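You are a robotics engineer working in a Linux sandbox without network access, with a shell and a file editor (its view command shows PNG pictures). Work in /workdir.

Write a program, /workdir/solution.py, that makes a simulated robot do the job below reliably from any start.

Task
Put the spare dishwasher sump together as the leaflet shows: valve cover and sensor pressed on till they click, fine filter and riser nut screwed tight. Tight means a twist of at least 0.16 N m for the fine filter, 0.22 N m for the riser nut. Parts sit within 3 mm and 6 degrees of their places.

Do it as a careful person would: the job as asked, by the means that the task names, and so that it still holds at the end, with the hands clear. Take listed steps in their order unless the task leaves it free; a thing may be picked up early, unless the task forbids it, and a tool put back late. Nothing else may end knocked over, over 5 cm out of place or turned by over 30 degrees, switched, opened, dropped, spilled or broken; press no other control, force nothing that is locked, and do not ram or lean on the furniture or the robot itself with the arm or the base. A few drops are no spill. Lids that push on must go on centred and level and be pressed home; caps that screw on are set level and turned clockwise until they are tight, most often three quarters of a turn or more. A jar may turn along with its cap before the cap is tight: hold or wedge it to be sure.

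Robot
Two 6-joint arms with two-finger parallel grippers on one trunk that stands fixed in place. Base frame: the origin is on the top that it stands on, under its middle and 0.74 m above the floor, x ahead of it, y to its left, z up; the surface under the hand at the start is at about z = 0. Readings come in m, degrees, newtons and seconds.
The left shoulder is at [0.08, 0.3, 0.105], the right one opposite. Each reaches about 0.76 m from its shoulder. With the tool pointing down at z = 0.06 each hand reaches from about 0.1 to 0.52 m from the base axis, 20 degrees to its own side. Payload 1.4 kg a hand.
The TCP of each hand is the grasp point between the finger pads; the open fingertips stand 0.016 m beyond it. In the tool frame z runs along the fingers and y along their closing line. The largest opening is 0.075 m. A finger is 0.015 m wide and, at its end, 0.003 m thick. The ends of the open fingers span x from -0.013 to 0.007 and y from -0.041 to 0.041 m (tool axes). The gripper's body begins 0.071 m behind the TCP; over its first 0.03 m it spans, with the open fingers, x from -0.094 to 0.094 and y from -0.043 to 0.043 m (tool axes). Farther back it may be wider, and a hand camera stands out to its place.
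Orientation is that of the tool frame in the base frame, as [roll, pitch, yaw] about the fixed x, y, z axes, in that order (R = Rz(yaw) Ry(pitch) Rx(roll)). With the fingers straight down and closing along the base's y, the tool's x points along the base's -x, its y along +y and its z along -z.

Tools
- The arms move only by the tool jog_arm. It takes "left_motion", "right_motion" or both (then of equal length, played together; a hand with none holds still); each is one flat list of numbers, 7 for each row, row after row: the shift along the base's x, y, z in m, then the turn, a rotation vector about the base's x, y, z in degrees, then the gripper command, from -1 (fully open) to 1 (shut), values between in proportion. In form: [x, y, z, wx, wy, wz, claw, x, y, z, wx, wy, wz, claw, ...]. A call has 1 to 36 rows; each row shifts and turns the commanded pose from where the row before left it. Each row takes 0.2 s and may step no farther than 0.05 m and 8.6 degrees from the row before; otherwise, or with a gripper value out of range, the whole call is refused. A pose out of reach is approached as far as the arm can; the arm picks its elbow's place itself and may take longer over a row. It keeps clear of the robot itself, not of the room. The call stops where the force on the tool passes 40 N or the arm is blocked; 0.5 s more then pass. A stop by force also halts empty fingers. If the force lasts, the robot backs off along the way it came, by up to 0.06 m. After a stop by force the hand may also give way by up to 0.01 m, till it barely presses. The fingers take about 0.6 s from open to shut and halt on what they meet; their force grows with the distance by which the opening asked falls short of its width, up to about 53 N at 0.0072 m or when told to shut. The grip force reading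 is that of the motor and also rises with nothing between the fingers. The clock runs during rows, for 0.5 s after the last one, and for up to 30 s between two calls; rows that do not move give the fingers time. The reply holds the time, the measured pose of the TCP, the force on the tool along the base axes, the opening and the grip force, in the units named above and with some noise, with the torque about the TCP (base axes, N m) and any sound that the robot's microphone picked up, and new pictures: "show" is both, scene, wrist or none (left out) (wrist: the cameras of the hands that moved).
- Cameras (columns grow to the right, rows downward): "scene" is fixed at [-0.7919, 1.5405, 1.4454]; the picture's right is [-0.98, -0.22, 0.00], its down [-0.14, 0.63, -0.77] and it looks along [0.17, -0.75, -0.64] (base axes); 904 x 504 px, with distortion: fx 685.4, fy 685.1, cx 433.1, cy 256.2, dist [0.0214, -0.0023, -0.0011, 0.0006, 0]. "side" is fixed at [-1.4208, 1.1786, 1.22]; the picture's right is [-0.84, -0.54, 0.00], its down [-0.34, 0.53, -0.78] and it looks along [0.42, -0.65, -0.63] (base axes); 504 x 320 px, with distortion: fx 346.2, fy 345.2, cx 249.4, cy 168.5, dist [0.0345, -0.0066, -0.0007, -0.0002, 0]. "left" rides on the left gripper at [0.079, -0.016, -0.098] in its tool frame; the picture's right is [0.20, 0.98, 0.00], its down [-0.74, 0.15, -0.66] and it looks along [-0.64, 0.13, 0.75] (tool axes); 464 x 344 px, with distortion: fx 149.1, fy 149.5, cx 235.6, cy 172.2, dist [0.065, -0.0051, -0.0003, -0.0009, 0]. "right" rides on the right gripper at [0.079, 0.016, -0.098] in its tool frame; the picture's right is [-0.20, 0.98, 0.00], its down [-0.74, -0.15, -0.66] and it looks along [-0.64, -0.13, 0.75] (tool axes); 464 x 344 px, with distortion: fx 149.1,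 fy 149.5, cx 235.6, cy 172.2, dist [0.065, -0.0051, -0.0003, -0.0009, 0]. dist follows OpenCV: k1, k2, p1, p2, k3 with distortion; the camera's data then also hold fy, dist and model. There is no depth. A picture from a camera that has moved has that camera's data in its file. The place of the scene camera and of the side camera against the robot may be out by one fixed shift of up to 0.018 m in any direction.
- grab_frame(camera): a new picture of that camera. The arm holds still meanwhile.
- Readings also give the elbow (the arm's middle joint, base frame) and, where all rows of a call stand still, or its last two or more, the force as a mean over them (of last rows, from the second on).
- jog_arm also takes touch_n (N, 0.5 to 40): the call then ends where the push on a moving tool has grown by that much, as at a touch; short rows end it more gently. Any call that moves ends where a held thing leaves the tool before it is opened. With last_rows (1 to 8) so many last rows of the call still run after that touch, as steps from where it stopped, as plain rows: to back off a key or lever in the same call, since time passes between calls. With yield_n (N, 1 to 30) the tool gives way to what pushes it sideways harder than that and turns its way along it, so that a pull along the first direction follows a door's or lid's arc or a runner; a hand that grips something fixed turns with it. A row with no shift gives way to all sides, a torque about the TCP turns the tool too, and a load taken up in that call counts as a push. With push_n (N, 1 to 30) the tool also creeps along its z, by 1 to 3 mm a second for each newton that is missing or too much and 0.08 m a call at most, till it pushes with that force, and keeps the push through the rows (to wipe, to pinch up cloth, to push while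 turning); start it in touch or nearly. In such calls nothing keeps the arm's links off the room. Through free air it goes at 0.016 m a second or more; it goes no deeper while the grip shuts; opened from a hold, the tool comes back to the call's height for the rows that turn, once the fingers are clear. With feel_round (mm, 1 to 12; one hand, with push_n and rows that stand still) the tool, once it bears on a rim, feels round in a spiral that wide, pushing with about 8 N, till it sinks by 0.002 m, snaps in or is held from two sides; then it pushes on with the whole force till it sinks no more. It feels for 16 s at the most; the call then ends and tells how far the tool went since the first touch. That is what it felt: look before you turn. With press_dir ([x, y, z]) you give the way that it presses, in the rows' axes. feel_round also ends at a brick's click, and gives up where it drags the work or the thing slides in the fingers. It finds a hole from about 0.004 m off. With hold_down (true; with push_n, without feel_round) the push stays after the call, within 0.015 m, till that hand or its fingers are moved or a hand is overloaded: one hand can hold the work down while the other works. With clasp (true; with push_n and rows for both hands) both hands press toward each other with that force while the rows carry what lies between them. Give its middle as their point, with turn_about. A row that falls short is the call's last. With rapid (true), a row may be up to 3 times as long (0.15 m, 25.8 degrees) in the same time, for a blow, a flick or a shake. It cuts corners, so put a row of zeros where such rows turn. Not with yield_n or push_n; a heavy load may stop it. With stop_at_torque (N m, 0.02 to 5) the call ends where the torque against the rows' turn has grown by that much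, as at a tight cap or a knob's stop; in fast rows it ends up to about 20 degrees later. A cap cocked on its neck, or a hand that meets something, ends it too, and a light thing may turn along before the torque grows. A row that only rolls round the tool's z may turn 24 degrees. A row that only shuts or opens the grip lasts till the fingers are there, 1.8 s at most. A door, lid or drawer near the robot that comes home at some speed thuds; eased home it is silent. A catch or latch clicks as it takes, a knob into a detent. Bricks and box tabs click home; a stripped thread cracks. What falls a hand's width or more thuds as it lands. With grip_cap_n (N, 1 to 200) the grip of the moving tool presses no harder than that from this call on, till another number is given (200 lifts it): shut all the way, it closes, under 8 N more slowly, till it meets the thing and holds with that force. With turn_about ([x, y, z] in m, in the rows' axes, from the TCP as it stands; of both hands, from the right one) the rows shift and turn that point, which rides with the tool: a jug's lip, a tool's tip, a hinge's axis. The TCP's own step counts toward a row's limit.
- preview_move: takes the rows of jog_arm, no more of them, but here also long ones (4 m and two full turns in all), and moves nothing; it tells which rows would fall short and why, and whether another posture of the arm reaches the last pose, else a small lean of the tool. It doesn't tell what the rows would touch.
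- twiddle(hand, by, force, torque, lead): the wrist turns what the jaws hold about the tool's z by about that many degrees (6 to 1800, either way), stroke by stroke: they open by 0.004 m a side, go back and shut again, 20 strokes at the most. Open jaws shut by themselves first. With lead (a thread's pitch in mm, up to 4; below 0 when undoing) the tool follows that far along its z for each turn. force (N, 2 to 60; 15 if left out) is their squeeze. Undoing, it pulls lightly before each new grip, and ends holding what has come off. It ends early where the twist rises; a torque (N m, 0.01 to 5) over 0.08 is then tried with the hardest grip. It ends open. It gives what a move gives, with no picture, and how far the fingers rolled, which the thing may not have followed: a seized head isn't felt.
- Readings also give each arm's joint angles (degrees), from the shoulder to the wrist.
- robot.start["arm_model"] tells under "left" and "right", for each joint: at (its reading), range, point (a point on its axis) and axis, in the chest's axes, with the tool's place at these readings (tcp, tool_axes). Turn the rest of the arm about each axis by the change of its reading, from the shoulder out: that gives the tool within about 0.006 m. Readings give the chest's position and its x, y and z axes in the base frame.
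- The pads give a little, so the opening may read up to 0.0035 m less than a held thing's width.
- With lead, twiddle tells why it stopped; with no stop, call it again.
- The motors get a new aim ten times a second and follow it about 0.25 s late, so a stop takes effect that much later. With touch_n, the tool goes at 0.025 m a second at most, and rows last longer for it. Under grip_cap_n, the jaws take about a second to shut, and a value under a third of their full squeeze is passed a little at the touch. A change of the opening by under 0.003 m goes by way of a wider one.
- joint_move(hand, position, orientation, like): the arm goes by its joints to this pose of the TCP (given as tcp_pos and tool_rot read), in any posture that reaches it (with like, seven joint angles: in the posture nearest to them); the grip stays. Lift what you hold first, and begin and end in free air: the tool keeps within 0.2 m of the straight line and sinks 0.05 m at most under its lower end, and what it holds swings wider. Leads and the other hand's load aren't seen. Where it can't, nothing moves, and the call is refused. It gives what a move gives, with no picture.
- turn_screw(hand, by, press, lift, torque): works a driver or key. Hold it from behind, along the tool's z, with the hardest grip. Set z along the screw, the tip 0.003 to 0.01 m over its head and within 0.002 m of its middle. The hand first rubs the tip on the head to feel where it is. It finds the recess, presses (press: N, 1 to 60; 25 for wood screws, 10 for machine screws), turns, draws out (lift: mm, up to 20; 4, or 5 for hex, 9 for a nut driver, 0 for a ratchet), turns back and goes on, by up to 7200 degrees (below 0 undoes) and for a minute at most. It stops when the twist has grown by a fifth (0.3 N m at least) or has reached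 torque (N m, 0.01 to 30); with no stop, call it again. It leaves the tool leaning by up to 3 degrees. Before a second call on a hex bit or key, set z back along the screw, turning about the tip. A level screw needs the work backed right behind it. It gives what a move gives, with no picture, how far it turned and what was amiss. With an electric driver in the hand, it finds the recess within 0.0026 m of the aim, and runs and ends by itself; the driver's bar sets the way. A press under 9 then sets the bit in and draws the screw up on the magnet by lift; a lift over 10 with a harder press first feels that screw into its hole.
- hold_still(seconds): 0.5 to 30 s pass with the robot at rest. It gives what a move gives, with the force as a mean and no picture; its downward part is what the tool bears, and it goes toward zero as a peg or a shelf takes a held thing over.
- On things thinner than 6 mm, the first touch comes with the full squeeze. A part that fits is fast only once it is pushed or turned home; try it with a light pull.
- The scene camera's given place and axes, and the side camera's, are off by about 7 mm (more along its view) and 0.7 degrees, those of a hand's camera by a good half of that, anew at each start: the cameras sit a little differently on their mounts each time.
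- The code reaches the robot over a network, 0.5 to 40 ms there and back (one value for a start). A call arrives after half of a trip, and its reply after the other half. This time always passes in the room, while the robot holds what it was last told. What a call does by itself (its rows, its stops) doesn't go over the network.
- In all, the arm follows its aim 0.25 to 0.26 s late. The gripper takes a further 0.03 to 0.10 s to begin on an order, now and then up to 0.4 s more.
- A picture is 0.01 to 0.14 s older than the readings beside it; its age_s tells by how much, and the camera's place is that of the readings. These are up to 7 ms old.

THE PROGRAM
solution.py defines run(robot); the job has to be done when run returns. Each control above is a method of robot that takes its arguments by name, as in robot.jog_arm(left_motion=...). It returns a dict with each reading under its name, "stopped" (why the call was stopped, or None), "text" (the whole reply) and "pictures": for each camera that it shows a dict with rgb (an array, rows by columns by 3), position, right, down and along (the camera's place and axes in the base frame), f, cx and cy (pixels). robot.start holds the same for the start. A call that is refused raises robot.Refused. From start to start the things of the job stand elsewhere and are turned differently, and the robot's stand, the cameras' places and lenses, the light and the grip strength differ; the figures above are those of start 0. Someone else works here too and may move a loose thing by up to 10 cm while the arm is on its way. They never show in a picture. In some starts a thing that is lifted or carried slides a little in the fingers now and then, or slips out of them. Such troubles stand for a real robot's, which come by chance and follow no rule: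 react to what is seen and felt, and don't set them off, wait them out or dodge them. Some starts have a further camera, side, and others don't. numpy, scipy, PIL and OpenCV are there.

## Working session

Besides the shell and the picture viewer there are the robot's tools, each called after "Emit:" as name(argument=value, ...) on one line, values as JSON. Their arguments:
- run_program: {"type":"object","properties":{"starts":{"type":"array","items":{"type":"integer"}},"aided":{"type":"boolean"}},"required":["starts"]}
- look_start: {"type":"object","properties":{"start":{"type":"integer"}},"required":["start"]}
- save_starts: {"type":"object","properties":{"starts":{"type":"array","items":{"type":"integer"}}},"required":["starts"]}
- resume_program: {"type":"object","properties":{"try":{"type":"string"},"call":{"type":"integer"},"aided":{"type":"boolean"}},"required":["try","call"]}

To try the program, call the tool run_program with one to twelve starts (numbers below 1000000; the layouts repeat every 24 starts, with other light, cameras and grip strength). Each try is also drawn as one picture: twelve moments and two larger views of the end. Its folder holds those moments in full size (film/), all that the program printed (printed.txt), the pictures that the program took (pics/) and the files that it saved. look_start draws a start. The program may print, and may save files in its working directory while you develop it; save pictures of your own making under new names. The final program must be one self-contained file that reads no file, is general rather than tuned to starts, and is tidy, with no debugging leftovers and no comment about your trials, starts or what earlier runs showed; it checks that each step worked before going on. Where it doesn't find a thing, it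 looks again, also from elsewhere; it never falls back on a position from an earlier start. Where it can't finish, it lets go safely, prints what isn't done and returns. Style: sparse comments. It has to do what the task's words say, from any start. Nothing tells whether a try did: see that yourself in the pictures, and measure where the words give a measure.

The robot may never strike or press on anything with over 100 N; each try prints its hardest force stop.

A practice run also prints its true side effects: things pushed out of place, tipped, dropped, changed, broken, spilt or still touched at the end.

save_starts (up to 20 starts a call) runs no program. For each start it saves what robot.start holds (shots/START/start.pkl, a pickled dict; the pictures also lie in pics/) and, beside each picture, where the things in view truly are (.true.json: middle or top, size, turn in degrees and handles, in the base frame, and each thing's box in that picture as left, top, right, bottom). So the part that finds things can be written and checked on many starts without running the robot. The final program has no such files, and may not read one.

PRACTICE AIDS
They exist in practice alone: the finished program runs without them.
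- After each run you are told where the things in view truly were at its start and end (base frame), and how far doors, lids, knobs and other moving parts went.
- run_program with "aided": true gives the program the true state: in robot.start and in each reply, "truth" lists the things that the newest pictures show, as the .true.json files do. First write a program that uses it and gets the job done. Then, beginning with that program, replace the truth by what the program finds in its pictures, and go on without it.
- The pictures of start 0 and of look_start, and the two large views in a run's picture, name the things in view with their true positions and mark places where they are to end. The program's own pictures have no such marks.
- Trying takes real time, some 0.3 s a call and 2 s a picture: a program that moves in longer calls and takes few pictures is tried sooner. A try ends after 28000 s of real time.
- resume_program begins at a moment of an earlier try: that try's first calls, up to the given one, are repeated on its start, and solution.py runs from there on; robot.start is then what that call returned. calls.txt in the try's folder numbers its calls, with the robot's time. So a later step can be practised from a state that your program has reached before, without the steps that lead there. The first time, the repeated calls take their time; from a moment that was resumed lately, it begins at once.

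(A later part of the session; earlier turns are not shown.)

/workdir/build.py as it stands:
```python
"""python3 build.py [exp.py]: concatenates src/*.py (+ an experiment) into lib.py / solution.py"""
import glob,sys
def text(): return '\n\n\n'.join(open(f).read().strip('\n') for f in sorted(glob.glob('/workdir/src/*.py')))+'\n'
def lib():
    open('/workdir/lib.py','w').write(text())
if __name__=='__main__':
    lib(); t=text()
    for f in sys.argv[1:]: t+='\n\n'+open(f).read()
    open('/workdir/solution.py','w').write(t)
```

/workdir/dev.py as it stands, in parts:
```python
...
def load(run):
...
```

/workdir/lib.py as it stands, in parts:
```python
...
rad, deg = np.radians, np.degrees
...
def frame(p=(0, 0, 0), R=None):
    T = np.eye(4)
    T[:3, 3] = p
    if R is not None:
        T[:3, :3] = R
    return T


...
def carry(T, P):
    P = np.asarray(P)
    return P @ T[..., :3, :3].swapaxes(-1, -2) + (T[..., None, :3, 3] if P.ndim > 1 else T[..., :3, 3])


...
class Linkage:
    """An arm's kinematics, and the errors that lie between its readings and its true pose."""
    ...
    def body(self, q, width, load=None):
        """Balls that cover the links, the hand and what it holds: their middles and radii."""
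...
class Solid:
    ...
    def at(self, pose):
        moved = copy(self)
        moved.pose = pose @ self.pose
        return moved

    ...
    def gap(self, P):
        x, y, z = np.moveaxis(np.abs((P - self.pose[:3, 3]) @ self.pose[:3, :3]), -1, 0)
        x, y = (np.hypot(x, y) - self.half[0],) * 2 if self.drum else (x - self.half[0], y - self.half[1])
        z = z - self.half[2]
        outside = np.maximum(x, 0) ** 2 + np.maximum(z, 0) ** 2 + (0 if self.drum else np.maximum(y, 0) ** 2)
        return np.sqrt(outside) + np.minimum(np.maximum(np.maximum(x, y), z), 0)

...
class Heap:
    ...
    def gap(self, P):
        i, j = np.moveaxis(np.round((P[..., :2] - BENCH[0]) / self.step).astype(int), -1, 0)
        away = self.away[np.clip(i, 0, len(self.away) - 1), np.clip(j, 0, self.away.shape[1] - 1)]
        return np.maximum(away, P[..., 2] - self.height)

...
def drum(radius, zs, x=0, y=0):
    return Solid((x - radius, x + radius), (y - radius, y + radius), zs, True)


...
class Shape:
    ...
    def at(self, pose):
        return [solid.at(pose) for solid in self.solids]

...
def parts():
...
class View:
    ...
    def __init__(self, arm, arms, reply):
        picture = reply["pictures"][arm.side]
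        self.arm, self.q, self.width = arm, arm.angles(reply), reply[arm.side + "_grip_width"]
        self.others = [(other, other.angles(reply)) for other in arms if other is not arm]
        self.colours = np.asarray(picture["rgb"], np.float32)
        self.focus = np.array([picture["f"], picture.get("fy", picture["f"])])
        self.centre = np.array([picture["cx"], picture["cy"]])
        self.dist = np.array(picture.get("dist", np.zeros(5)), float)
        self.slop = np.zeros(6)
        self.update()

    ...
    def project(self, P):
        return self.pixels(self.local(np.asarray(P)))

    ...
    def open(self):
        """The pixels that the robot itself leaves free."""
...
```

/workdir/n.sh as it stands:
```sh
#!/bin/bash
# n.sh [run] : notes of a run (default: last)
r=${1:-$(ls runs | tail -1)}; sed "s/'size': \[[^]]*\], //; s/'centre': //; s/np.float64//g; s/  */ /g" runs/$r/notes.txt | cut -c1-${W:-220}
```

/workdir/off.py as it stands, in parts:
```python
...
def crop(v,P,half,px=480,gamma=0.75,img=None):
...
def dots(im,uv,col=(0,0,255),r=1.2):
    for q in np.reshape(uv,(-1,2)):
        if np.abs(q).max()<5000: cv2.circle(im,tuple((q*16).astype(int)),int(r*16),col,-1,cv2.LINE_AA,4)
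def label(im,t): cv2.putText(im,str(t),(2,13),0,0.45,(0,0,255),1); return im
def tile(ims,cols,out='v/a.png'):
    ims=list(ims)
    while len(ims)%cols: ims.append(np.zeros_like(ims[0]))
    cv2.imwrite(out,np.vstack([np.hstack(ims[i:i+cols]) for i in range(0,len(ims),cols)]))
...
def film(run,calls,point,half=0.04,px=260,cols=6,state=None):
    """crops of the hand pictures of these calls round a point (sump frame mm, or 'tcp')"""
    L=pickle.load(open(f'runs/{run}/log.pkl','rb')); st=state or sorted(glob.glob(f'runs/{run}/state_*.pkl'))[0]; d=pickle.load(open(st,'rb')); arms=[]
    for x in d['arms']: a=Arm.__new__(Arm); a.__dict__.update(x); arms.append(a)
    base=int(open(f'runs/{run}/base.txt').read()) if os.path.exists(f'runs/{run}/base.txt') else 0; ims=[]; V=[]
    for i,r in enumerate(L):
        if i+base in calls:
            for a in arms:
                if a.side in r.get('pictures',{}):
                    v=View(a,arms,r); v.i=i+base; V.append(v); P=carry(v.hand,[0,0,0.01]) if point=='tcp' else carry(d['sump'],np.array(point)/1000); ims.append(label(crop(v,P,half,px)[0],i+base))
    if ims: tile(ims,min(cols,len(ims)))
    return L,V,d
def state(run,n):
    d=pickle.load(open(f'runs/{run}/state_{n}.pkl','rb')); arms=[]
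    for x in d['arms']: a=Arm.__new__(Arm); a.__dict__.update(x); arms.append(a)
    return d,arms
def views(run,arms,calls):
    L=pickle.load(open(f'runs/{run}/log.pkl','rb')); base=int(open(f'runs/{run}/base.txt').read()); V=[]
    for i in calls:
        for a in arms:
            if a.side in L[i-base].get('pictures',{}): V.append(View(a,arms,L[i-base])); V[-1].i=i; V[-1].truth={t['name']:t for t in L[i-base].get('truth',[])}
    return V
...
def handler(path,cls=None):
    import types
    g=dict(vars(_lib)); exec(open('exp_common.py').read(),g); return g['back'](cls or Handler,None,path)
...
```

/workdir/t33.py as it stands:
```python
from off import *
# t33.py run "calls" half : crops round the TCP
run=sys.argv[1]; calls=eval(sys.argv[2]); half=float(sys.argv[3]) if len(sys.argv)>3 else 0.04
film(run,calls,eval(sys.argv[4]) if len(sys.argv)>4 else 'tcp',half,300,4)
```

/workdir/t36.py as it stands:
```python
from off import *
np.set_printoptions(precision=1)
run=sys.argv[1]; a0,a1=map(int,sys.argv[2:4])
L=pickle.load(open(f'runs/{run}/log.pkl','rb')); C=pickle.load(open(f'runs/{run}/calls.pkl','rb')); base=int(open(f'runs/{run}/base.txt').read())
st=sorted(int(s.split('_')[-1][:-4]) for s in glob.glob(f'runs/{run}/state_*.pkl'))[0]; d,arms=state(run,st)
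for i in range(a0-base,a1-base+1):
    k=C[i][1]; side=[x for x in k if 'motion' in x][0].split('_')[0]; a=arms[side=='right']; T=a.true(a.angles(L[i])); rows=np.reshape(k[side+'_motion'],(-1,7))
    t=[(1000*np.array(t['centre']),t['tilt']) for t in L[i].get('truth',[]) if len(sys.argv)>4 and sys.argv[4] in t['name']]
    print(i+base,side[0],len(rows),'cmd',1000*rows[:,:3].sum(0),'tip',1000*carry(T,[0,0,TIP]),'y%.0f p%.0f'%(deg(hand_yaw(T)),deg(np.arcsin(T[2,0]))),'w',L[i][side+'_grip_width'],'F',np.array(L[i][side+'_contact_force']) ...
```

View /workdir/v/a.png

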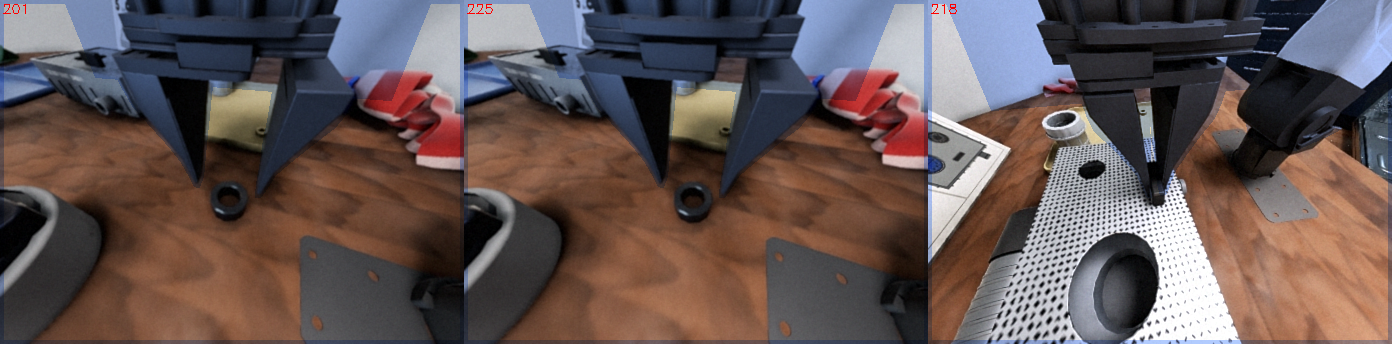

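```bash
cd /workdir && python3 - <<'E'
import pickle,glob,collections,re
L=pickle.load(open('runs/028_start74/log.pkl','rb'))
for i in (203,207,208,246): print(i,[l for l in L[i]['text'].split('\n') if not l.startswith(('right_','t:','chest','truth','left_c','left_w','left_g'))])
c=collections.Counter()
for r in sorted(glob.glob('runs/02[4578]_*/log.pkl')):
    L=pickle.load(open(r,'rb'))
    for i,x in enumerate(L[1:],1):
        for l in x['text'].split('\n'):
            if not l.startswith(('right_','t:','chest','truth','left_')): c[re.sub(r'[-0-9.]+','#',l)[:150]]+=1
for k,v in c.most_common(30): print(v,k)
E
```

```text
203 ['left_tcp_pos: [0.0804, -0.1584, 0.0457]', 'left_tool_rot: [-173.6, 0.3, -175.2]', 'left_joint angles: [81.9, 37.8, 0.0, 72.6, 63.2, 90.0, 86.8]', 'left_elbow: [0.0851, 0.12, 0.314]', "left joints allow a turn about the tool's z of: [0.0, -30.0]"]
207 ['left_tcp_pos: [0.0813, -0.1581, 0.0453]', 'left_tool_rot: [-173.3, 0.3, -175.3]', 'left_joint angles: [81.8, 37.5, 0.0, 73.2, 62.7, 89.9, 86.5]', 'left_elbow: [0.0859, 0.1211, 0.3152]', "left hand out of reach, approached as far as the arm can: row 1 (row 1: the arm would meet the robot's body; short by 0.006 m and 0.0 degrees)", "left joints allow a turn about the tool's z of: [0.0, -30.0]"]
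208 ['left_tcp_pos: [0.0813, -0.1581, 0.0454]', 'left_tool_rot: [-173.3, 0.3, -175.3]', 'left_joint angles: [81.8, 37.5, 0.0, 73.2, 62.7, 89.9, 86.5]', 'left_elbow: [0.0859, 0.1211, 0.3152]', "left hand out of reach, approached as far as the arm can: row 1 (row 1: the arm would meet the robot's body; short by 0.008 m and 0.0 degrees)", "left joints allow a turn about the tool's z of: [0.0, -30.0]"]
246 ['left_tcp_pos: [0.2117, 0.4011, 0.215]', 'left_tool_rot: [177.8, 28.7, -153.4]', 'left_joint angles: [-33.2, -31.6, 0.0, 107.7, 75.1, 89.0, -5.8]', 'left_elbow: [-0.0391, 0.2351, 0.33]', "right joints allow a turn about the tool's z of: [120.0, -60.0]", 'stops so far: 1', "stopped in row 13 (right hand): the arm was blocked (arm near the robot's body); the commanded pose is now the measured one"]
4360 left joints allow a turn about the tool's z of: [#, #]
3511 right joints allow a turn about the tool's z of: [#, #]
425 head pan, tilt: [#, #]
91 left hand out of reach, approached as far as the arm can: row # (row #: the arm would meet the robot's body; short by # m and # degrees)
64 stops so far: #
32 stopped in row # (left hand): the torque grew by the amount asked; the commanded pose is now the measured one
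27 heard: snap
26 stopped in row # (left hand): the force on the tool changed by as much as was asked; the commanded pose now lies on the row's line, as far along as th
25 stopped in row # (right hand): the force on the tool changed by as much as was asked; the commanded pose now lies on the row's line, as far along as t
19 right hand out of reach, approached as far as the arm can: row # (row #: the arm would meet the other arm; short by # m and # degrees)
10 the right forearm leant on something, up to # N
6 left hand out of reach, approached as far as the arm can: row # (row #: the arm would meet the other arm; short by # m and # degrees)
6 stopped in row # (right hand): the torque grew by the amount asked; the commanded pose is now the measured one
2 heard: pop
2 right hand out of reach, approached as far as the arm can: row # (row #: the arm can't take that pose from this posture; short by # m and # degrees)
2 right hand out of reach, approached as far as the arm can: row # (row #: joint # at its end (# is at the shoulder); short by # m and # degrees)
2 stopped in row # (right hand): the arm was blocked (arm near the robot's body); the commanded pose is now the measured one
1 stopped in row # (right hand): the arm was blocked; the commanded pose is now the measured one
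1 heard: thud
1 stopped in row # (left hand): the held thing left the tool; the commanded pose is now the measured one
```

```bash
cd /workdir && cat > t39.py <<'E'
from off import *
np.set_printoptions(precision=0)
import re
allok=[]
for r in sorted(glob.glob('runs/02[4578]_*/log.pkl')):
    L=pickle.load(open(r,'rb')); arms=[Linkage(L[0],s) for s in ('left','right')]; last=None
    for i,x in enumerate(L[1:],1):
        B=[a.body(rad(np.array(x[a.side+'_joint angles'])[a.JOINTS]),x[a.side+'_grip_width']) for a in arms]
        ev=[l for l in x['text'].split('\n') if 'would meet' in l or "near the robot" in l]
        for k,a in enumerate(arms):
            m,rr=B[k]; g=1000*(norm(m[:,:2],axis=1)-rr); e=[l for l in ev if a.side+' hand' in l]
            o,ro=B[1-k]; ap=1000*(norm(m[:25,None]-o[:25],axis=-1)-rr[:25,None]-ro[:25])
            row=(g[:5].min(),g[5:10].min(),g[10],g[11:25].min(),g[25:].min(),ap.min())
            if e:
                key=(r,a.side,'other' in e[0],tuple(np.round(np.array(row)/6)))
                if key!=last: print(r[5:16],i,a.side[0],np.array(row),1000*m[g.argmin()],np.unravel_index(ap.argmin(),ap.shape) if 'other' in e[0] else '',re.sub(r'.*would meet the ','',e[0])[:60])
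                last=key
            else: allok.append(row)
A=np.array(allok); print(np.sort(A,0)[[0,3,10,30,100]])
E
python3 t39.py | sed 's/np.int64//g'
```

```text
028_start52 547 l [250. 231. 295. 253. 283. -30.] [170. 221. 409.] ((10), (10)) other arm; short by 0.019 m and 6.0 degrees)
028_start68 145 l [240. 178. 113. 102. 121. 293.] [ 99.  75. 188.]  robot's body; short by 0.005 m and 0.0 degrees)
028_start68 156 l [240. 177. 112. 102. 121. 297.] [ 99.  75. 156.]  robot's body; short by 0.009 m and 0.0 degrees)
028_start68 157 l [240. 177. 112. 102. 121. 297.] [ 99.  75. 160.]  robot's body; short by 0.005 m and 0.0 degrees)
028_start68 164 l [240. 177. 112. 102. 121. 237.] [ 99.  75. 160.]  robot's body; short by 0.012 m and 0.0 degrees)
028_start68 168 l [240. 177. 112. 102. 121. 297.] [ 99.  75. 160.]  robot's body; short by 0.011 m and 0.0 degrees)
028_start68 170 l [240. 177. 112. 102. 121. 297.] [ 98.  75. 161.]  robot's body; short by 0.01 m and 0.0 degrees)
028_start68 199 r [162. 109. 194. 138. 159. -32.] [143. -65. 361.] ((13), (10)) other arm; short by 0.016 m and 3.0 degrees)
028_start68 201 r [160. 106. 191. 137. 159. -34.] [140. -64. 359.] ((13), (10)) other arm; short by 0.012 m and 1.0 degrees)
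028_start68 203 l [240. 177. 112. 102. 121. -34.] [ 99.  76. 160.]  robot's body; short by 0.012 m and 0.0 degrees)
028_start68 204 l [240. 178. 113. 103. 121. -34.] [ 99.  76. 160.] ((10), (13)) other arm; short by 0.02 m and 7.0 degrees)
028_start68 205 r [160. 105. 191. 137. 158. -34.] [139. -64. 359.] ((13), (10)) other arm; short by 0.011 m and 0.0 degrees)
028_start68 208 l [240. 177. 113. 106. 125. -20.] [ 97.  84. 141.]  robot's body; short by 0.01 m and 0.0 degrees)
028_start68 209 r [152. 111. 206. 136. 153. -32.] [151. -51. 357.] ((13), (10)) other arm; short by 0.006 m and 0.0 degrees)
028_start68 211 l [240. 178. 113. 103. 122. -32.] [ 98.  78. 158.]  robot's body; short by 0.012 m and 0.0 degrees)
028_start68 212 l [240. 178. 113. 103. 122. -32.] [ 98.  78. 158.] ((10), (13)) other arm; short by 0.02 m and 7.0 degrees)
028_start68 213 r [152. 110. 205. 136. 153. -32.] [150. -51. 357.] ((13), (10)) other arm; short by 0.011 m and 0.0 degrees)
028_start68 215 l [240. 178. 113. 103. 122. -32.] [ 98.  77. 158.]  robot's body; short by 0.011 m and 0.0 degrees)
028_start68 216 l [240. 178. 113. 103. 122. -32.] [ 98.  77. 158.] ((10), (13)) other arm; short by 0.021 m and 7.0 degrees)
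028_start68 217 r [152. 110. 206. 136. 153. -32.] [150. -51. 357.] ((13), (10)) other arm; short by 0.012 m and 0.0 degrees)
028_start68 219 l [240. 178. 112. 103. 122. -31.] [ 98.  77. 160.]  robot's body; short by 0.012 m and 0.0 degrees)
028_start68 220 l [240. 178. 112. 103. 122. -31.] [ 98.  77. 160.] ((10), (13)) other arm; short by 0.021 m and 8.0 degrees)
028_start68 224 l [240. 178. 112. 103. 122. 298.] [ 98.  77. 161.]  robot's body; short by 0.012 m and 0.0 degrees)
028_start68 237 l [240. 175. 111. 103. 123. 297.] [102.  73. 152.]  robot's body; short by 0.003 m and 1.0 degrees)
028_start68 263 l [240. 176. 113. 104. 123. 298.] [102.  74. 152.]  robot's body; short by 0.007 m and 0.0 degrees)
028_start68 275 l [240. 176. 113. 104. 123. 217.] [102.  74. 158.]  robot's body; short by 0.011 m and 0.0 degrees)
028_start68 279 l [240. 176. 113. 104. 124. 298.] [102.  75. 158.]  robot's body; short by 0.012 m and 0.0 degrees)
028_start68 309 l [240. 176. 113. 104. 123. 297.] [102.  74. 160.]  robot's body; short by 0.011 m and 0.0 degrees)
028_start68 310 r [159. 109. 198. 141. 162. -34.] [145. -61. 360.] ((13), (10)) other arm; short by 0.019 m and 3.0 degrees)
028_start68 312 r [159. 109. 198. 141. 162. -34.] [145. -62. 360.] ((13), (10)) other arm; short by 0.006 m and 1.0 degrees)
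028_start68 313 r [159. 109. 198. 141. 162. -34.] [145. -61. 360.] ((13), (10)) other arm; short by 0.004 m and 0.0 degrees)
028_start68 322 l [240. 176. 113. 104. 123. -34.] [102.  74. 160.]  robot's body; short by 0.012 m and 0.0 degrees)
028_start68 323 l [240. 176. 113. 104. 123. -34.] [102.  74. 160.] ((10), (13)) other arm; short by 0.021 m and 8.0 degrees)
028_start68 324 r [159. 109. 198. 141. 162. -34.] [145. -61. 360.] ((13), (10)) other arm; short by 0.012 m and 0.0 degrees)
028_start74 207 l [100.  56. 186. 116. 122.  42.] [104.  -3. 299.]  robot's body; short by 0.006 m and 0.0 degrees)
028_start74 246 r [274. 306. 489. 398. 399. 487.] [  75. -313.  105.]  stopped in row 13 (right hand): the arm was blocked (arm nea
028_start74 280 l [102.  53. 183. 113. 121.  35.] [101.  -1. 314.]  robot's body; short by 0.005 m and 0.0 degrees)
028_start74 282 l [102.  54. 183. 114. 121.  35.] [102.  -1. 313.]  robot's body; short by 0.012 m and 0.0 degrees)
028_start74 287 l [103.  55. 183. 114. 121.  45.] [103.   0. 299.]  robot's body; short by 0.007 m and 0.0 degrees)
028_start74 305 r [151. 151. 443. 362. 370. 338.] [  77. -184.  331.]  stopped in row 26 (right hand): the arm was blocked (arm nea
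[[ 83.  48.  16.  41.  44. -34.]
 [ 87.  49.  17.  42.  60. -34.]
 [ 92.  50.  40.  48.  62. -34.]
 [100.  54.  63.  55.  68. -32.]
 [110.  60.  86.  64.  77.  15.]]
```

```bash
cd /workdir && W=170 ./n.sh 028_start68 | grep -v " spot \|KEEP" | sed -n '/place valve ball/,$p' | head -24; python3 t36.py 028_start68 140 165 | cut -c1-150; python3 - <<'E'
import pickle
L=pickle.load(open('runs/028_start68/log.pkl','rb'))
for i in (145,156,157,164): print(i,[l for l in L[i]['text'].split('\n') if l.startswith(('left_j','left_tcp','left_tool','left h','left_el'))])
E
```

```text
92 place valve ball 0.9 [ 0. 0.4 0.6 -1.3 0. 0. ] {[0.276, 0.149, 0.048], 'tilt': 47} 0.68
95 hover water sensor 0.78 [-0.8 2.1 -0.2 0.2 0. 10.8]
101 down [-0.4 2.1 -6.6 9.4 6.3 2.7]
103 grip 0.0145 34.7 [ 0.4 -0.5 1.7 -3.2 -0.7 0.6]
105 inhand 0.97 [ 0.1 0.1 1.5 10.2 75.5 7.6] 0.0145 (array([ 7.3, 3.2, -0.5]), 89)
105 TROUBLE water sensor the left arm finds no free way
110 setdown [-0.3 0.2 0.1 -1.1 3.7 3.1] water sensor {[0.146, 0.043, 0.008], 'tilt': 94}
118 find water sensor (array([139.6, 40.4, 8.2]), (84.82839885148526))
122 find_sump 0.87 [ 0.1 -0.4 0.7 -4.3 1.4 0.3]
124 hover water sensor 0.86 [ -0.3 0.8 0.1 -0.1 0.1 -16. ]
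126 down [-0.2 0.3 0.6 -2.7 -3.3 -2.1]
127 grip 0.0145 31.5 [ 1.3 -0.4 2.1 -5. -3.6 0.6]
129 inhand 1 [ -1.2 -0.1 -0.3 2.4 -70. 1.9] 0.0145 (array([ 6.1, 2.6, -0.3]), 89)
133 setdown [ 0.7 1.2 8.3 15.9 -13.8 -3.9] water sensor {[0.146, 0.085, 0.017], 'tilt': 10}
144 find water sensor (array([130.3, 97.5, 8.1]), (88.2312570636549))
146 hover water sensor 1 [ 0.2 2.6 -0.1 -0.1 -0.1 1.4]
152 down [ 0.8 1.6 -45.3 0.2 3.6 8.4]
156 TROUBLE water sensor the fingers came down on something
191 find_sump 0.11 [ 183.9 -308.8 -0.5 4.9 1.1 328.6]
197 find water sensor (array([131. , 98.8, 8.1]), (90.63998370080772))
200 hover water sensor 0.71 [-2.4 1.5 -0. -0.1 -0. -8.8]
202 down [ -62.6 38. -101.8 -32.5 24.1 224.7]
202 TROUBLE water sensor the fingers came down on something
227 find_sump 0.64 [-184.2 312.7 -0.8 7.3 2.2 -329.4]
140 r 20 cmd [  78.2 -469.8   75.2] tip [ 211.7 -384.6  184.4] y-29 p-23 w 0.0235 F [ 0.8 -1.2  0.5] {}  
141 l 12 cmd [ -12.2 -327.   -74.7] tip [189.9  67.7 109. ] y-20 p-0 w 0.0237 F [-0.2  0.3 -0.5] {}  
142 l 1 cmd [0. 0. 0.] tip [189.9  67.8 109. ] y-20 p-0 w 0.0237 F [-0.4 -0.3 -1.1] {'show': 'wrist'}  
143 l 11 cmd [-48.3  10.7   1.3] tip [140.1  77.9 108.5] y-80 p-0 w 0.0237 F [0.3 0.  0.3] {}  
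144 l 1 cmd [0. 0. 0.] tip [140.3  78.  108.6] y-80 p-0 w 0.0237 F [-0.3 -0.8  0.3] {'show': 'wrist'}  
145 l 12 cmd [-16.4  27.8 -70.6] tip [129.3  99.5  56.6] y-62 p-38 w 0.0276 F [ 0.7 -0.2  0.9] {}  
146 l 1 cmd [0. 0. 0.] tip [129.1  99.9  56. ] y-62 p-37 w 0.0276 F [ 0.7  0.3 -0.2] {'show': 'wrist'}  
147 l 6 cmd [  0.1   1.4 -36.1] tip [128.6 100.3  52.3] y-62 p-37 w 0.0276 F [ 0.1 -0.4  0.7] {}  
148 l 5 cmd [  0.6   1.1 -32.4] tip [128.7 100.3  52.3] y-62 p-37 w 0.0276 F [0.9 0.4 0.6] {}  
149 l 5 cmd [  0.5   1.  -32.4] tip [128.7 100.3  52.3] y-62 p-37 w 0.0276 F [-0.6  0.4 -0.3] {}  
150 l 5 cmd [  0.5   1.  -32.4] tip [128.7 100.2  51.3] y-62 p-37 w 0.0276 F [0.  0.1 0.7] {}  
151 l 5 cmd [  0.5   1.2 -31.4] tip [128.7 100.2  51.3] y-62 p-37 w 0.0276 F [0.  0.2 0.1] {}  
152 l 6 cmd [  0.3   1.1 -45.5] tip [128.7 100.2  51.3] y-62 p-37 w 0.0276 F [-0.2 -1.   0.7] {'touch_n': 7}  
153 l 6 cmd [  0.3   1.1 -45.5] tip [129.2  99.3  46.1] y-62 p-37 w 0.0276 F [0.1 0.1 1.1] {}  
154 l 6 cmd [ -0.1   2.  -40.3] tip [129.2  99.4  46.1] y-62 p-37 w 0.0276 F [ 0.2 -0.5  0.8] {}  
155 l 6 cmd [ -0.1   1.9 -40.3] tip [129.2  99.4  46.1] y-62 p-37 w 0.0276 F [ 0.5 -0.4  0.5] {}  
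156 l 6 cmd [ -0.1   1.9 -40.3] tip [129.  101.2  24.2] y-61 p-37 w 0.0276 F [-0.9  0.6  1.7] {}  
157 l 23 cmd [171.1  57.8  96.6] tip [129.  101.7  28.8] y-62 p-37 w 0.0276 F [-0.7 -0.2 -0.4] {}  
158 l 1 cmd [0. 0. 0.] tip [129.  101.6  28.8] y-62 p-37 w 0.0276 F [ 0.4  0.3 -0.7] {'show': 'wrist'}  
159 l 18 cmd [136.   20.3  95.6] tip [129.  101.6  28.8] y-62 p-37 w 0.0276 F [-0.4 -0.4  0.4] {}  
160 l 1 cmd [0. 0. 0.] tip [129.  101.6  28.8] y-62 p-37 w 0.0276 F [0.6 0.6 0.4] {'show': 'wrist'}  
161 l 18 cmd [ 77.4 287.2 153.8] tip [129.  101.7  28.9] y-61 p-37 w 0.0276 F [-0.2 -0.3 -0.9] {}  
162 r 15 cmd [145.3 216.8 -76. ] tip [ 358.1 -172.   110.9] y59 p-0 w 0.0235 F [-1.3 -0.9 -0.5] {}  
163 r 1 cmd [0. 0. 0.] tip [ 358.  -171.9  110.9] y59 p-0 w 0.0235 F [-0.1 -0.1  0.9] {'show': 'wrist'}  
164 l 18 cmd [ 77.3 287.3 153.6] tip [129.1 101.5  29. ] y-61 p-37 w 0.0276 F [ 0.  -0.4 -1.5] {}  
165 r 24 cmd [ -3.3 -51.3  -0.6] tip [ 349.3 -219.2  108.2] y-99 p0 w 0.0235 F [ 0.  -0.6  0.7] {}  
145 ['left_tcp_pos: [0.1321, 0.1046, 0.0767]', 'left_tool_rot: [177.8, 39.3, 116.5]', 'left_joint angles: [75.5, -42.7, 0.0, 148.2, 36.2, 99.7, 9.4]', 'left_elbow: [0.0199, 0.4539, 0.2988]', "left hand out of reach, approached as far as the arm can: row 11 (row 11: the arm would meet the robot's body; short by 0.005 m and 0.0 degrees)"]
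156 ['left_tcp_pos: [0.1314, 0.1057, 0.0443]', 'left_tool_rot: [177.8, 38.8, 116.8]', 'left_joint angles: [75.7, -41.4, 0.0, 155.0, 28.6, 99.9, 9.8]', 'left_elbow: [0.022, 0.45, 0.3032]', "left hand out of reach, approached as far as the arm can: row 4 (row 4: the arm would meet the robot's body; short by 0.009 m and 0.0 degrees)"]
157 ['left_tcp_pos: [0.1315, 0.1063, 0.0489]', 'left_tool_rot: [177.8, 38.6, 116.7]', 'left_joint angles: [75.6, -41.6, 0.0, 153.9, 30.1, 99.9, 9.8]', 'left_elbow: [0.0211, 0.4499, 0.3019]', "left hand out of reach, approached as far as the arm can: row 1 (row 1: the arm would meet the robot's body; short by 0.005 m and 0.0 degrees)"]
164 ['left_tcp_pos: [0.1316, 0.1061, 0.0491]', 'left_tool_rot: [177.8, 38.6, 116.8]', 'left_joint angles: [75.6, -41.6, 0.0, 153.9, 30.1, 99.9, 9.8]', 'left_elbow: [0.0211, 0.4499, 0.3019]', "left hand out of reach, approached as far as the arm can: row 1 (row 1: the arm would meet the robot's body; short by 0.012 m and 0.0 degrees)"]
```

View /workdir/runs/028_start68/film.png

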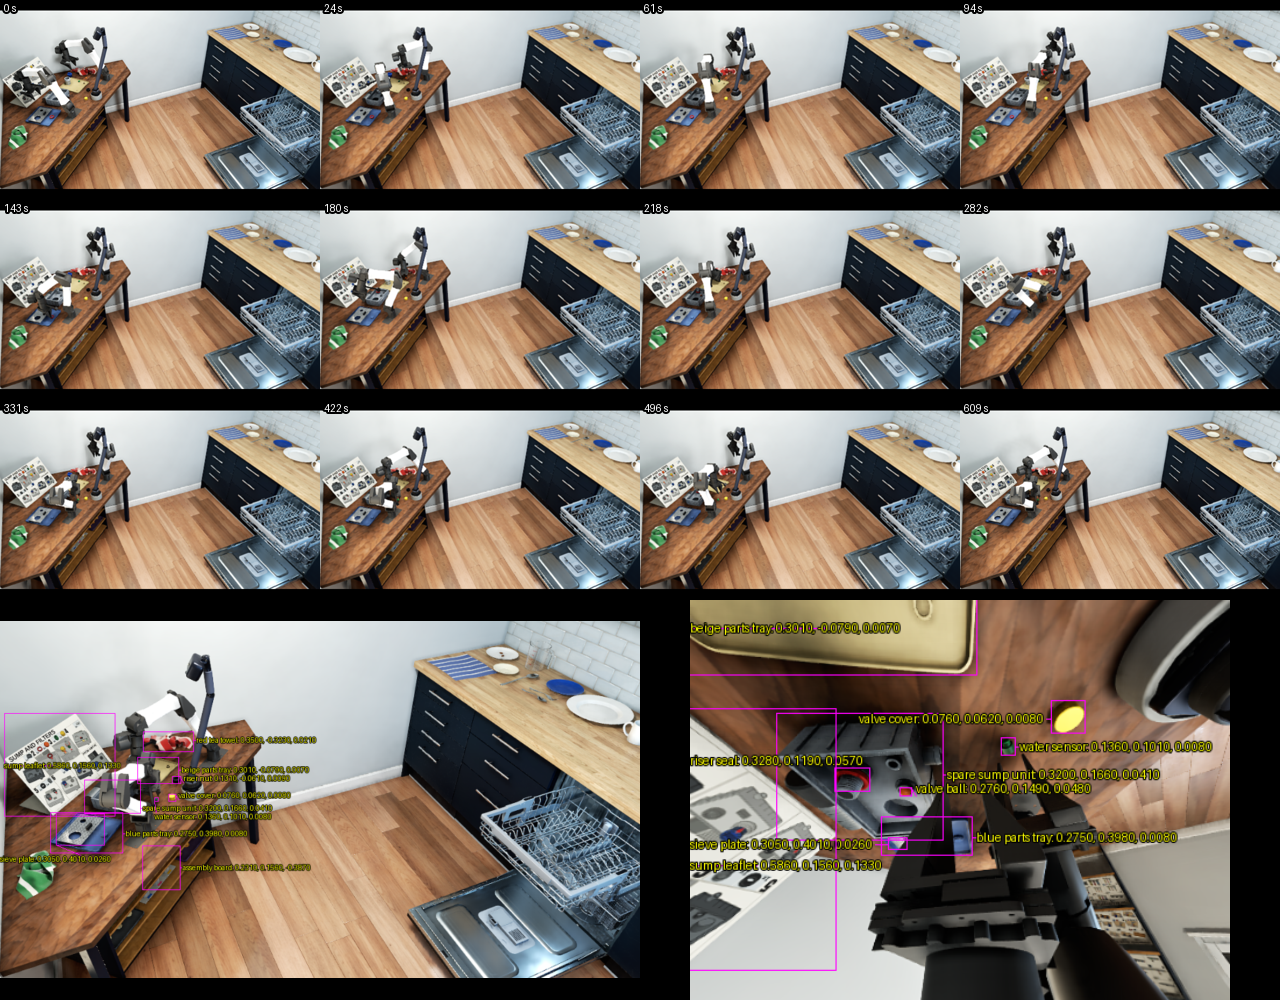

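```bash
cd /workdir && cat > t39.py <<'E'
from off import *
np.set_printoptions(precision=0)
import re
allok=[]
for r in sorted(glob.glob('runs/02[4578]_*/log.pkl')):
    run=r.split('/')[1]; sts=glob.glob(f'runs/{run}/state_*.pkl')
    if not sts: continue
    L=pickle.load(open(r,'rb')); arms=state(run,sts[0].split('_')[-1][:-4])[1]; last=None
    for i,x in enumerate(L[1:],1):
        ev=[l for l in x['text'].split('\n') if "meet the robot" in l or "near the robot" in l]
        for k,a in enumerate(arms):
            q=rad(np.array(x[a.side+'_joint angles'])[a.JOINTS]); row=[]; e=[l for l in ev if a.side+' hand' in l]
            if i>1 and not e and x[a.side+'_joint angles']==L[i-1][a.side+'_joint angles']: continue
            for E in (a.errors,0*a.errors):
                b=copy(a); b.errors=E; m,rr=b.body(q,x[a.side+'_grip_width'])
                row+=[(drum(55,(0,150)).at(frame(a.foot)).gap(m[10:])-rr[10:]).min(),(norm(m[10:25,None]-m[:5],axis=-1).min(-1)-rr[10:25]-0.04).min(),(norm(m[2:10,:2],axis=1)-0.048-0.045).min()]
            row=1000*np.array(row)
            if e:
                key=(r,a.side,tuple(np.round(row/8)))
                if key!=last and not (run=='028_start68' and 160<i<236 or i>280 and run=='028_start68'): print(run,i,a.side[0],row,re.sub(r'.*would meet the ','',e[0])[:60])
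                last=key
            elif not (run=='028_start68' and i>144 or run=='028_start74' and i>199): allok.append(row)
A=np.array(allok); print(np.sort(A,0)[[0,3,10,30,100]])
E
python3 t39.py
```

```text
028_start68 145 l [ -1.  -3. 131.   1.  -2. 133.] robot's body; short by 0.005 m and 0.0 degrees)
028_start68 156 l [ -1.   4. 131.   1.   5. 132.] robot's body; short by 0.009 m and 0.0 degrees)
028_start68 157 l [ -2.   2. 131.   1.   2. 132.] robot's body; short by 0.005 m and 0.0 degrees)
028_start68 237 l [ -0.   5. 128.   2.   6. 130.] robot's body; short by 0.003 m and 1.0 degrees)
028_start68 268 l [ -2.   1. 130.  -0.   2. 131.] robot's body; short by 0.004 m and 0.0 degrees)
028_start74 207 l [317. 186.  27. 332. 191.  11.] robot's body; short by 0.006 m and 0.0 degrees)
028_start74 246 r [ 40.  28. 240.  43.  24. 244.] stopped in row 13 (right hand): the arm was blocked (arm nea
028_start74 280 l [317. 182.  24. 331. 186.   8.] robot's body; short by 0.005 m and 0.0 degrees)
028_start74 287 l [315. 187.  26. 330. 192.  10.] robot's body; short by 0.007 m and 0.0 degrees)
028_start74 305 r [ 26.  41.  99.  22.  38. 106.] stopped in row 26 (right hand): the arm was blocked (arm nea
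[[15. -8.  6. 16.  1.  3.]
 [16. -3.  8. 17.  1.  4.]
 [17.  1. 11. 18.  2.  5.]
 [20.  8. 16. 19.  4. 11.]
 [26. 20. 18. 30. 18. 16.]]
```

```bash
cd /workdir && grep -a "^244 \|^258 \|^303 \|^223 " runs/028_start74/notes.txt | cut -c1-110; python3 t36.py 028_start74 236 246 | cut -c1-110; python3 - <<'E'
from off import *
import lib; lib.note=print
run='028_start74'; S=handler(f'runs/{run}/state_232.pkl',Job); V=views(run,S.arms,list(range(237,245))+list(range(252,259))); p=S.parts[5]
ims=[]
for v in V:
    im=v.colours[...,::-1].copy(); im[v.open==0]*=[1,0.7,0.6]; im=np.ascontiguousarray(im.clip(0,255).astype(np.uint8))
    for P,c in (((0.095,-0.133,0.009),(0,255,0)),((0.05,-0.438,0.019),(0,0,255)),((0.182,-0.2,0.019),(0,255,255))): dots(im,v.project(np.array([P])),c,2)
    ims.append(label(np.ascontiguousarray(im[::-1,::-1]),v.i))
tile(ims,3)
L=pickle.load(open(f'runs/{run}/log.pkl','rb'))
for i in (246,305): print(L[i]['right_joint angles'],L[i]['right_tcp_pos'],L[i]['right_tool_rot'],L[i]['right_contact_force'])
E
```

```text
223 spot riser nut 0 [  98. -135.    0.] 0.57 0.71 0.9975
223 find riser nut (array([  95.4, -133.4,    9. ]), np.float64(0.0033693913833370563))
223 KEEP
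244 spot riser nut 0 [  44. -435.    0.] 0.63 0.82 -0.101
244 find riser nut (array([  50.2, -437.8,   19.3]), np.float64(95.79761074994046))
244 KEEP
258 spot riser nut 0 [  89. -174.    0.] 0.18 0.65 0.0181
258 spot riser nut 0 [  71. -366.    0.] 0.07 0.92 0.9996
258 spot riser nut 0 [ 194. -195.    0.] 0.56 0.93 0.03556
258 find riser nut (array([ 181.7, -199.7,   18.9]), np.float64(87.96197102644689))
258 KEEP
303 spot riser nut 0 [  44. -435.    0.] 0.58 0.78 -0.04634
303 find riser nut (array([  49.9, -438.1,   19. ]), np.float64(92.65598371689755))
303 KEEP
236 l 1 cmd [0. 0. 0.] tip [245.2 109.2 121.6] y-120 p0 w 0.0494 F [0.  0.4 0.4] {'show': 'wrist'}  
237 l 22 cmd [-34.1 313.8  68.8] tip [215.4 387.9 186.8] y30 p-23 w 0.0494 F [ 2.  -0.6  2.3] {}  
238 r 33 cmd [-147.5  214.1  -72.2] tip [  48.7 -149.9  109.2] y-160 p0 w 0.0235 F [ 1.1 -0.6 -1.4] {}  
239 r 1 cmd [0. 0. 0.] tip [  48.7 -150.1  109.1] y-160 p0 w 0.0235 F [ 0.5 -0.4  0.1] {'show': 'wrist'}  
240 r 33 cmd [ 148.8 -213.8   71.7] tip [ 211.8 -386.6  185. ] y-30 p-23 w 0.0235 F [ 0.7  1.  -0.4] {}  
241 l 20 cmd [ -77.8 -556.5  -77. ] tip [ 144.1 -135.1  109.8] y0 p-1 w 0.0494 F [-1.   0.9 -1. ] {}  
242 l 1 cmd [0. 0. 0.] tip [ 144.1 -135.   109.9] y0 p-1 w 0.0494 F [-0.5  0.6  0.2] {'show': 'wrist'}  
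243 l 5 cmd [-50.6  -0.   -0.9] tip [  94.8 -133.7  106.6] y-20 p-1 w 0.0494 F [ 0.1 -1.1  0.2] {}  
244 l 1 cmd [0. 0. 0.] tip [  94.8 -133.8  106.5] y-19 p-1 w 0.0494 F [0.3 0.9 0.1] {'show': 'wrist'}  
245 l 21 cmd [128.4 557.5  78. ] tip [214.5 387.8 187.8] y29 p-23 w 0.0494 F [-0.1  0.8  1.7] {}  
246 r 13 cmd [-143.2  -55.3 -127.4] tip [  51.2 -437.6   63.5] y-1 p44 w 0.0494 F [-0.5 -0.1 -0.3] {} : the ar
[-39.5, 8.5, 0.0, 129.8, 82.5, 115.1, -28.7] [0.0775, -0.4309, 0.0855] [177.4, -46.6, 179.8] [-0.5, -0.1, -0.3]
[-98.3, -31.3, 0.0, 133.8, 79.7, 92.6, 86.8] [0.0783, -0.4275, 0.0945] [-177.7, 2.4, -5.0] [-0.6, -0.6, -0.3]
```

View /workdir/v/a.png

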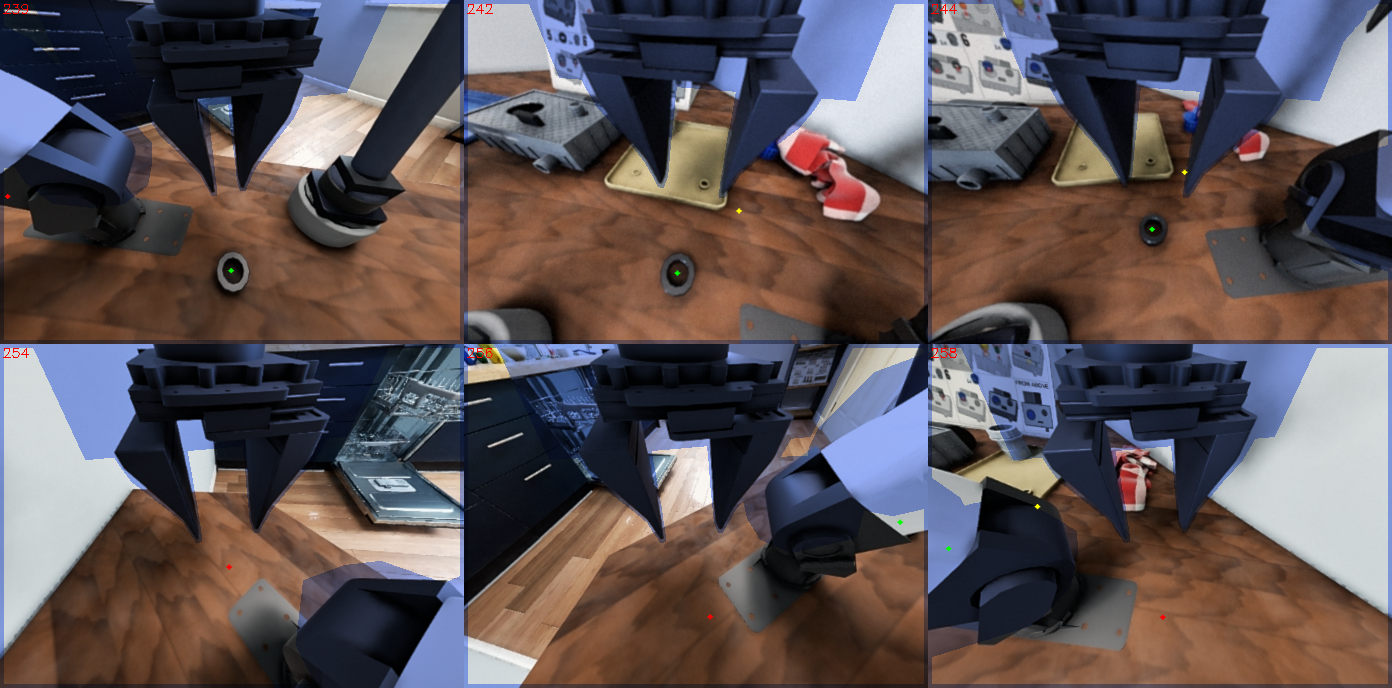

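```bash
cd /workdir && W=175 ./n.sh 028_start52 | grep -v " spot \|KEEP\| sump \|stroke\| down \| grip " | sed -n '/place valve ball/,$p' | cut -c1-140 | awk 'NR<16 || /strainer|TROUBLE|STOP|find/' | head -70; grep -a "pop\|thud" runs/028*/notes.txt | cut -c1-200
```

```text
98 place valve ball 1 [ 0.1 0.3 0.6 -1.1 0.3 0. ] {[0.243, 0.177, 0.048], 'tilt': 41} 0.78
98 extract 0.9034 0.03285 3.433 [0. 0. 0.]
100 hover water sensor 0.59 [ 1. -1.2 -0.1 -0.1 0. -1.3]
111 setdown [ 0. -0.6 -0.3 0.9 2.7 2. ] water sensor {[0.252, 0.004, 0.012], 'tilt': 88}
120 find water sensor (array([260., 3., 12.]), (90.28505908107302))
122 hover water sensor 0.88 [ 0.8 -0.7 -0.2 -0.2 -0. -1.7]
132 inhand 1 [-1.5 0.4 -0.4 3.1 36.7 7.9] 0.0147 (array([-7.1, 1.5, -0.3]), 91)
135 setdown [-0.5 -0.2 0.1 -2.2 4.2 -0.8] water sensor {[0.212, -0.039, 0.012], 'tilt': 88}
143 find water sensor (array([219.5, -39.5, 12.2]), (85.10369700169032))
146 hover water sensor 0.92 [ 0.7 -2.1 -0.1 -0.1 -0. 8.1]
151 inhand 0.94 [ -1.3 0.2 -0.4 5.3 -43. 3.9] 0.0144 (array([-9.4, 3.5, -0.4]), 90)
154 setdown [-1.7 -0.4 -0.5 -7. 2.6 -0.2] water sensor {[0.21, -0.038, 0.014], 'tilt': 15}
163 find water sensor (array([218.8, -36.3, 13.5]), (0.002789122482645928))
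166 hover water sensor 0.98 [ 0.8 -3.3 -0.1 0. -0. -0. ]
176 inhand 0.74 [ -0.1 0.1 0.5 -7. -30. -0.1] 0.0147 (array([-6.5, 4.4, 0.6]), 0)
409 hover coarse strainer 0.72 [ 0.1 1.5 -0.1 -0.4 0.3 -2.6]
421 setdown [ 0.2 -1.1 6.5 11.5 1.9 -1.2] coarse strainer {[0.11, 0.1, 0.025], 'tilt': 2}
426 hover coarse strainer 0.63 [-2.3 -2.9 -0.2 -0. -0.3 -9.3]
434 STOP stopped in row 10 (left hand): the held thing left the tool; the commanded pose is now the measured one
434 TROUBLE coarse strainer the left arm met something on its way
440 find_sump 0.86 [ 0.3 0.3 0.3 0.2 -0.3 0.9]
479 find coarse strainer None
479 TROUBLE coarse strainer the coarse strainer is nowhere to be seen
484 find_sump 0.82 [-1.3 -0.2 0.1 1.4 -1.3 3.7]
491 place coarse strainer 0.13 [-0.2 -0.2 2.7 7.8 -3.8 20.4] {[0.095, 0.133, 0.024], 'tilt': 80} 0
521 find coarse strainer None
521 TROUBLE coarse strainer the coarse strainer is nowhere to be seen
525 find_sump 0.85 [ 0.6 -0.5 -0. -0.4 0.2 -5.6]
533 find coarse strainer (array([110.7, 130.6, 25.5]), (92.05488627880116))
536 hover coarse strainer 0.43 [ 0. -1.4 0.1 -0.2 0.3 -58.8]
548 find_sump 0.69 [ 0.1 0.6 -0.5 -0.1 0.5 -0.2]
586 find coarse strainer None
586 TROUBLE coarse strainer the coarse strainer is nowhere to be seen
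590 find_sump 0.9 [ 0.2 -0.7 0.2 -0.5 0.6 -2.1]
598 find coarse strainer (array([111. , 137.5, 25. ]), (0.0008363757681063831))
600 hover coarse strainer 0.3 [ 0.5 -1.4 0. -0. -0. 1.7]
639 find coarse strainer None
639 TROUBLE coarse strainer the coarse strainer is nowhere to be seen
```

```bash
cd /workdir && python3 t36.py 028_start52 414 436 strainer | cut -c1-200; grep -a "^479 " runs/028_start52/notes.txt | cut -c1-100 | head -20; python3 t33.py 028_start52 "[409,417,418,426,432,433,442,443,444,445,446,447,448,529,531,533,536,600]" 0.06 "(-0,0,0)" ; python3 - <<'E'
from off import *
run='028_start52'; S=handler(f'runs/{run}/state_434.pkl',Job); V=views(run,S.arms,list(range(409,450))+[536])
tile([label(crop(v,carry(v.hand,[0,0,0.03]) if v.i<434 else (0.103,0.133,0.025),0.06,300)[0],v.i) for v in V],5)
E
```

```text
414 r 2 cmd [  0.    0.2 -13.7] tip [ 404.4 -183.7   37. ] y29 p-0 w 0.0192 F [-0.4 -0.4  1.8] {'touch_n': 7}   (array([ 397., -183.,   25.]), 0)
415 r 1 cmd [-0.3 -1.7 -2.1] tip [ 404.2 -185.4   34.5] y29 p-0 w 0.0192 F [ 0.8 -0.2  0.1] {}   (array([ 397., -183.,   25.]), 0)
416 r 2 cmd [0. 0. 0.] tip [ 404.1 -185.2   33.5] y29 p-0 w 0.0072 F [0.6 0.3 0.7] {'grip_cap_n': 40}   (array([ 396., -182.,   25.]), 1)
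417 r 5 cmd [ 0.1 -0.2 32. ] tip [ 402.9 -185.7   61.1] y29 p1 w 0.0072 F [-0.7  0.3 -1.4] {}   (array([ 395., -183.,   53.]), 1)
418 r 1 cmd [0. 0. 0.] tip [ 402.9 -185.7   61.1] y29 p1 w 0.0072 F [-0.1 -1.1 -0.5] {'show': 'wrist'}   (array([ 395., -183.,   53.]), 1)
419 r 28 cmd [-285.5  283.2   11.8] tip [121.3 100.6  70.1] y-15 p-1 w 0.0069 F [0.3 1.4 0.3] {}   (array([111., 102.,  55.]), 1)
420 r 5 cmd [ -1.6  -0.4 -24.6] tip [120.2  98.3  47.2] y-14 p-1 w 0.0069 F [-0.3  0.3  1.3] {}   (array([110., 100.,  32.]), 2)
421 r 2 cmd [ -0.1   1.6 -15.1] tip [120.5  98.8  40. ] y-14 p-1 w 0.0069 F [1.2 0.7 4.6] {'touch_n': 7}   (array([110., 100.,  25.]), 2)
422 r 2 cmd [0. 0. 0.] tip [120.4  97.5  40.5] y-15 p-1 w 0.0159 F [ 0.1 -0.5  0.4] {}   (array([111.,  99.,  25.]), 0)
423 r 5 cmd [ 0.5 -0.1 32. ] tip [121.  100.3  61.3] y-15 p-2 w 0.0159 F [ 0.3 -0.1 -0.2] {}   (array([111.,  99.,  25.]), 0)
424 r 17 cmd [ 110.1 -442.2  116.7] tip [ 230.6 -345.9  188.3] y-15 p-23 w 0.0159 F [ 0.7 -0.5  1.2] {}   (array([111.,  99.,  25.]), 0)
425 l 11 cmd [ -81.9 -265.3 -106.9] tip [118.1  98.9  75.2] y-15 p-0 w 0.0192 F [-0.2 -0.1  0.4] {}   (array([111.,  99.,  25.]), 0)
426 l 1 cmd [0. 0. 0.] tip [118.2  99.   75.3] y-15 p-0 w 0.0192 F [ 0.5 -0.4  0.5] {'show': 'wrist'}   (array([111.,  99.,  25.]), 0)
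427 l 2 cmd [ -0.4  -2.2 -19.7] tip [118.8  96.2  54.7] y-15 p-0 w 0.0192 F [0.4 0.6 0.8] {}   (array([111.,  99.,  25.]), 0)
428 l 1 cmd [-1.   0.4  0.6] tip [118.1  96.9  55. ] y-15 p0 w 0.0192 F [-0.1 -0.8 -0.2] {}   (array([111.,  99.,  25.]), 0)
429 l 2 cmd [ -0.4  -0.1 -13.7] tip [117.7  96.8  42.9] y-16 p-0 w 0.0192 F [0.  0.  0.6] {'touch_n': 7}   (array([111.,  99.,  25.]), 0)
430 l 1 cmd [ 0.1 -0.2 -1.6] tip [118.1  96.7  40.7] y-16 p0 w 0.0192 F [-0.4 -0.1  0.2] {}   (array([111.,  99.,  25.]), 0)
431 l 2 cmd [0. 0. 0.] tip [117.8  96.   40.5] y-15 p0 w 0.0069 F [0.5 0.4 1.3] {'grip_cap_n': 40}   (array([110.,  98.,  25.]), 0)
432 l 2 cmd [ 0.2 -0.6 31.9] tip [116.6  96.4  69.2] y-16 p1 w 0.0069 F [ 0.7 -0.8 -0.3] {}   (array([110.,  98.,  53.]), 1)
433 l 1 cmd [0. 0. 0.] tip [116.8  96.3  69. ] y-16 p1 w 0.0069 F [ 0.1  0.  -0.2] {'show': 'wrist'}   (array([110.,  98.,  53.]), 1)
434 l 14 cmd [153.  126.8  55.8] tip [201.8 161.7 123.1] y-53 p-0 w 0.0 F [ 0.4 -0.3  0. ] {}  the held thing left the tool; the commanded  thud (array([ 95., 133.,  24.]), 80)
435 l 4 cmd [0. 0. 0.] tip [201.8 161.8 123.1] y-53 p-0 w 0.0 F [-0.3  0.   0.5] {}   (array([ 95., 133.,  24.]), 80)
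436 l 2 cmd [0. 0. 0.] tip [201.9 161.8 123.2] y-53 p-0 w 0.0099 F [ 0.3 -0.2 -0.2] {}   (array([ 95., 133.,  24.]), 80)
479 spot coarse strainer 0 [110. 129.   0.] 0.38 0.6 -0.02387
479 spot coarse strainer 0.01 [113. 129.  10.] 0.29 0.69 -0.01653
479 spot coarse strainer 0.006 [113. 129.   6.] 0.34 0.56 0.925
479 spot coarse strainer 0.025 [122. 126.  25.] 0.22 0.36 -0.04244
479 find coarse strainer None
479 TROUBLE coarse strainer the coarse strainer is nowhere to be seen
479 KEEP
```

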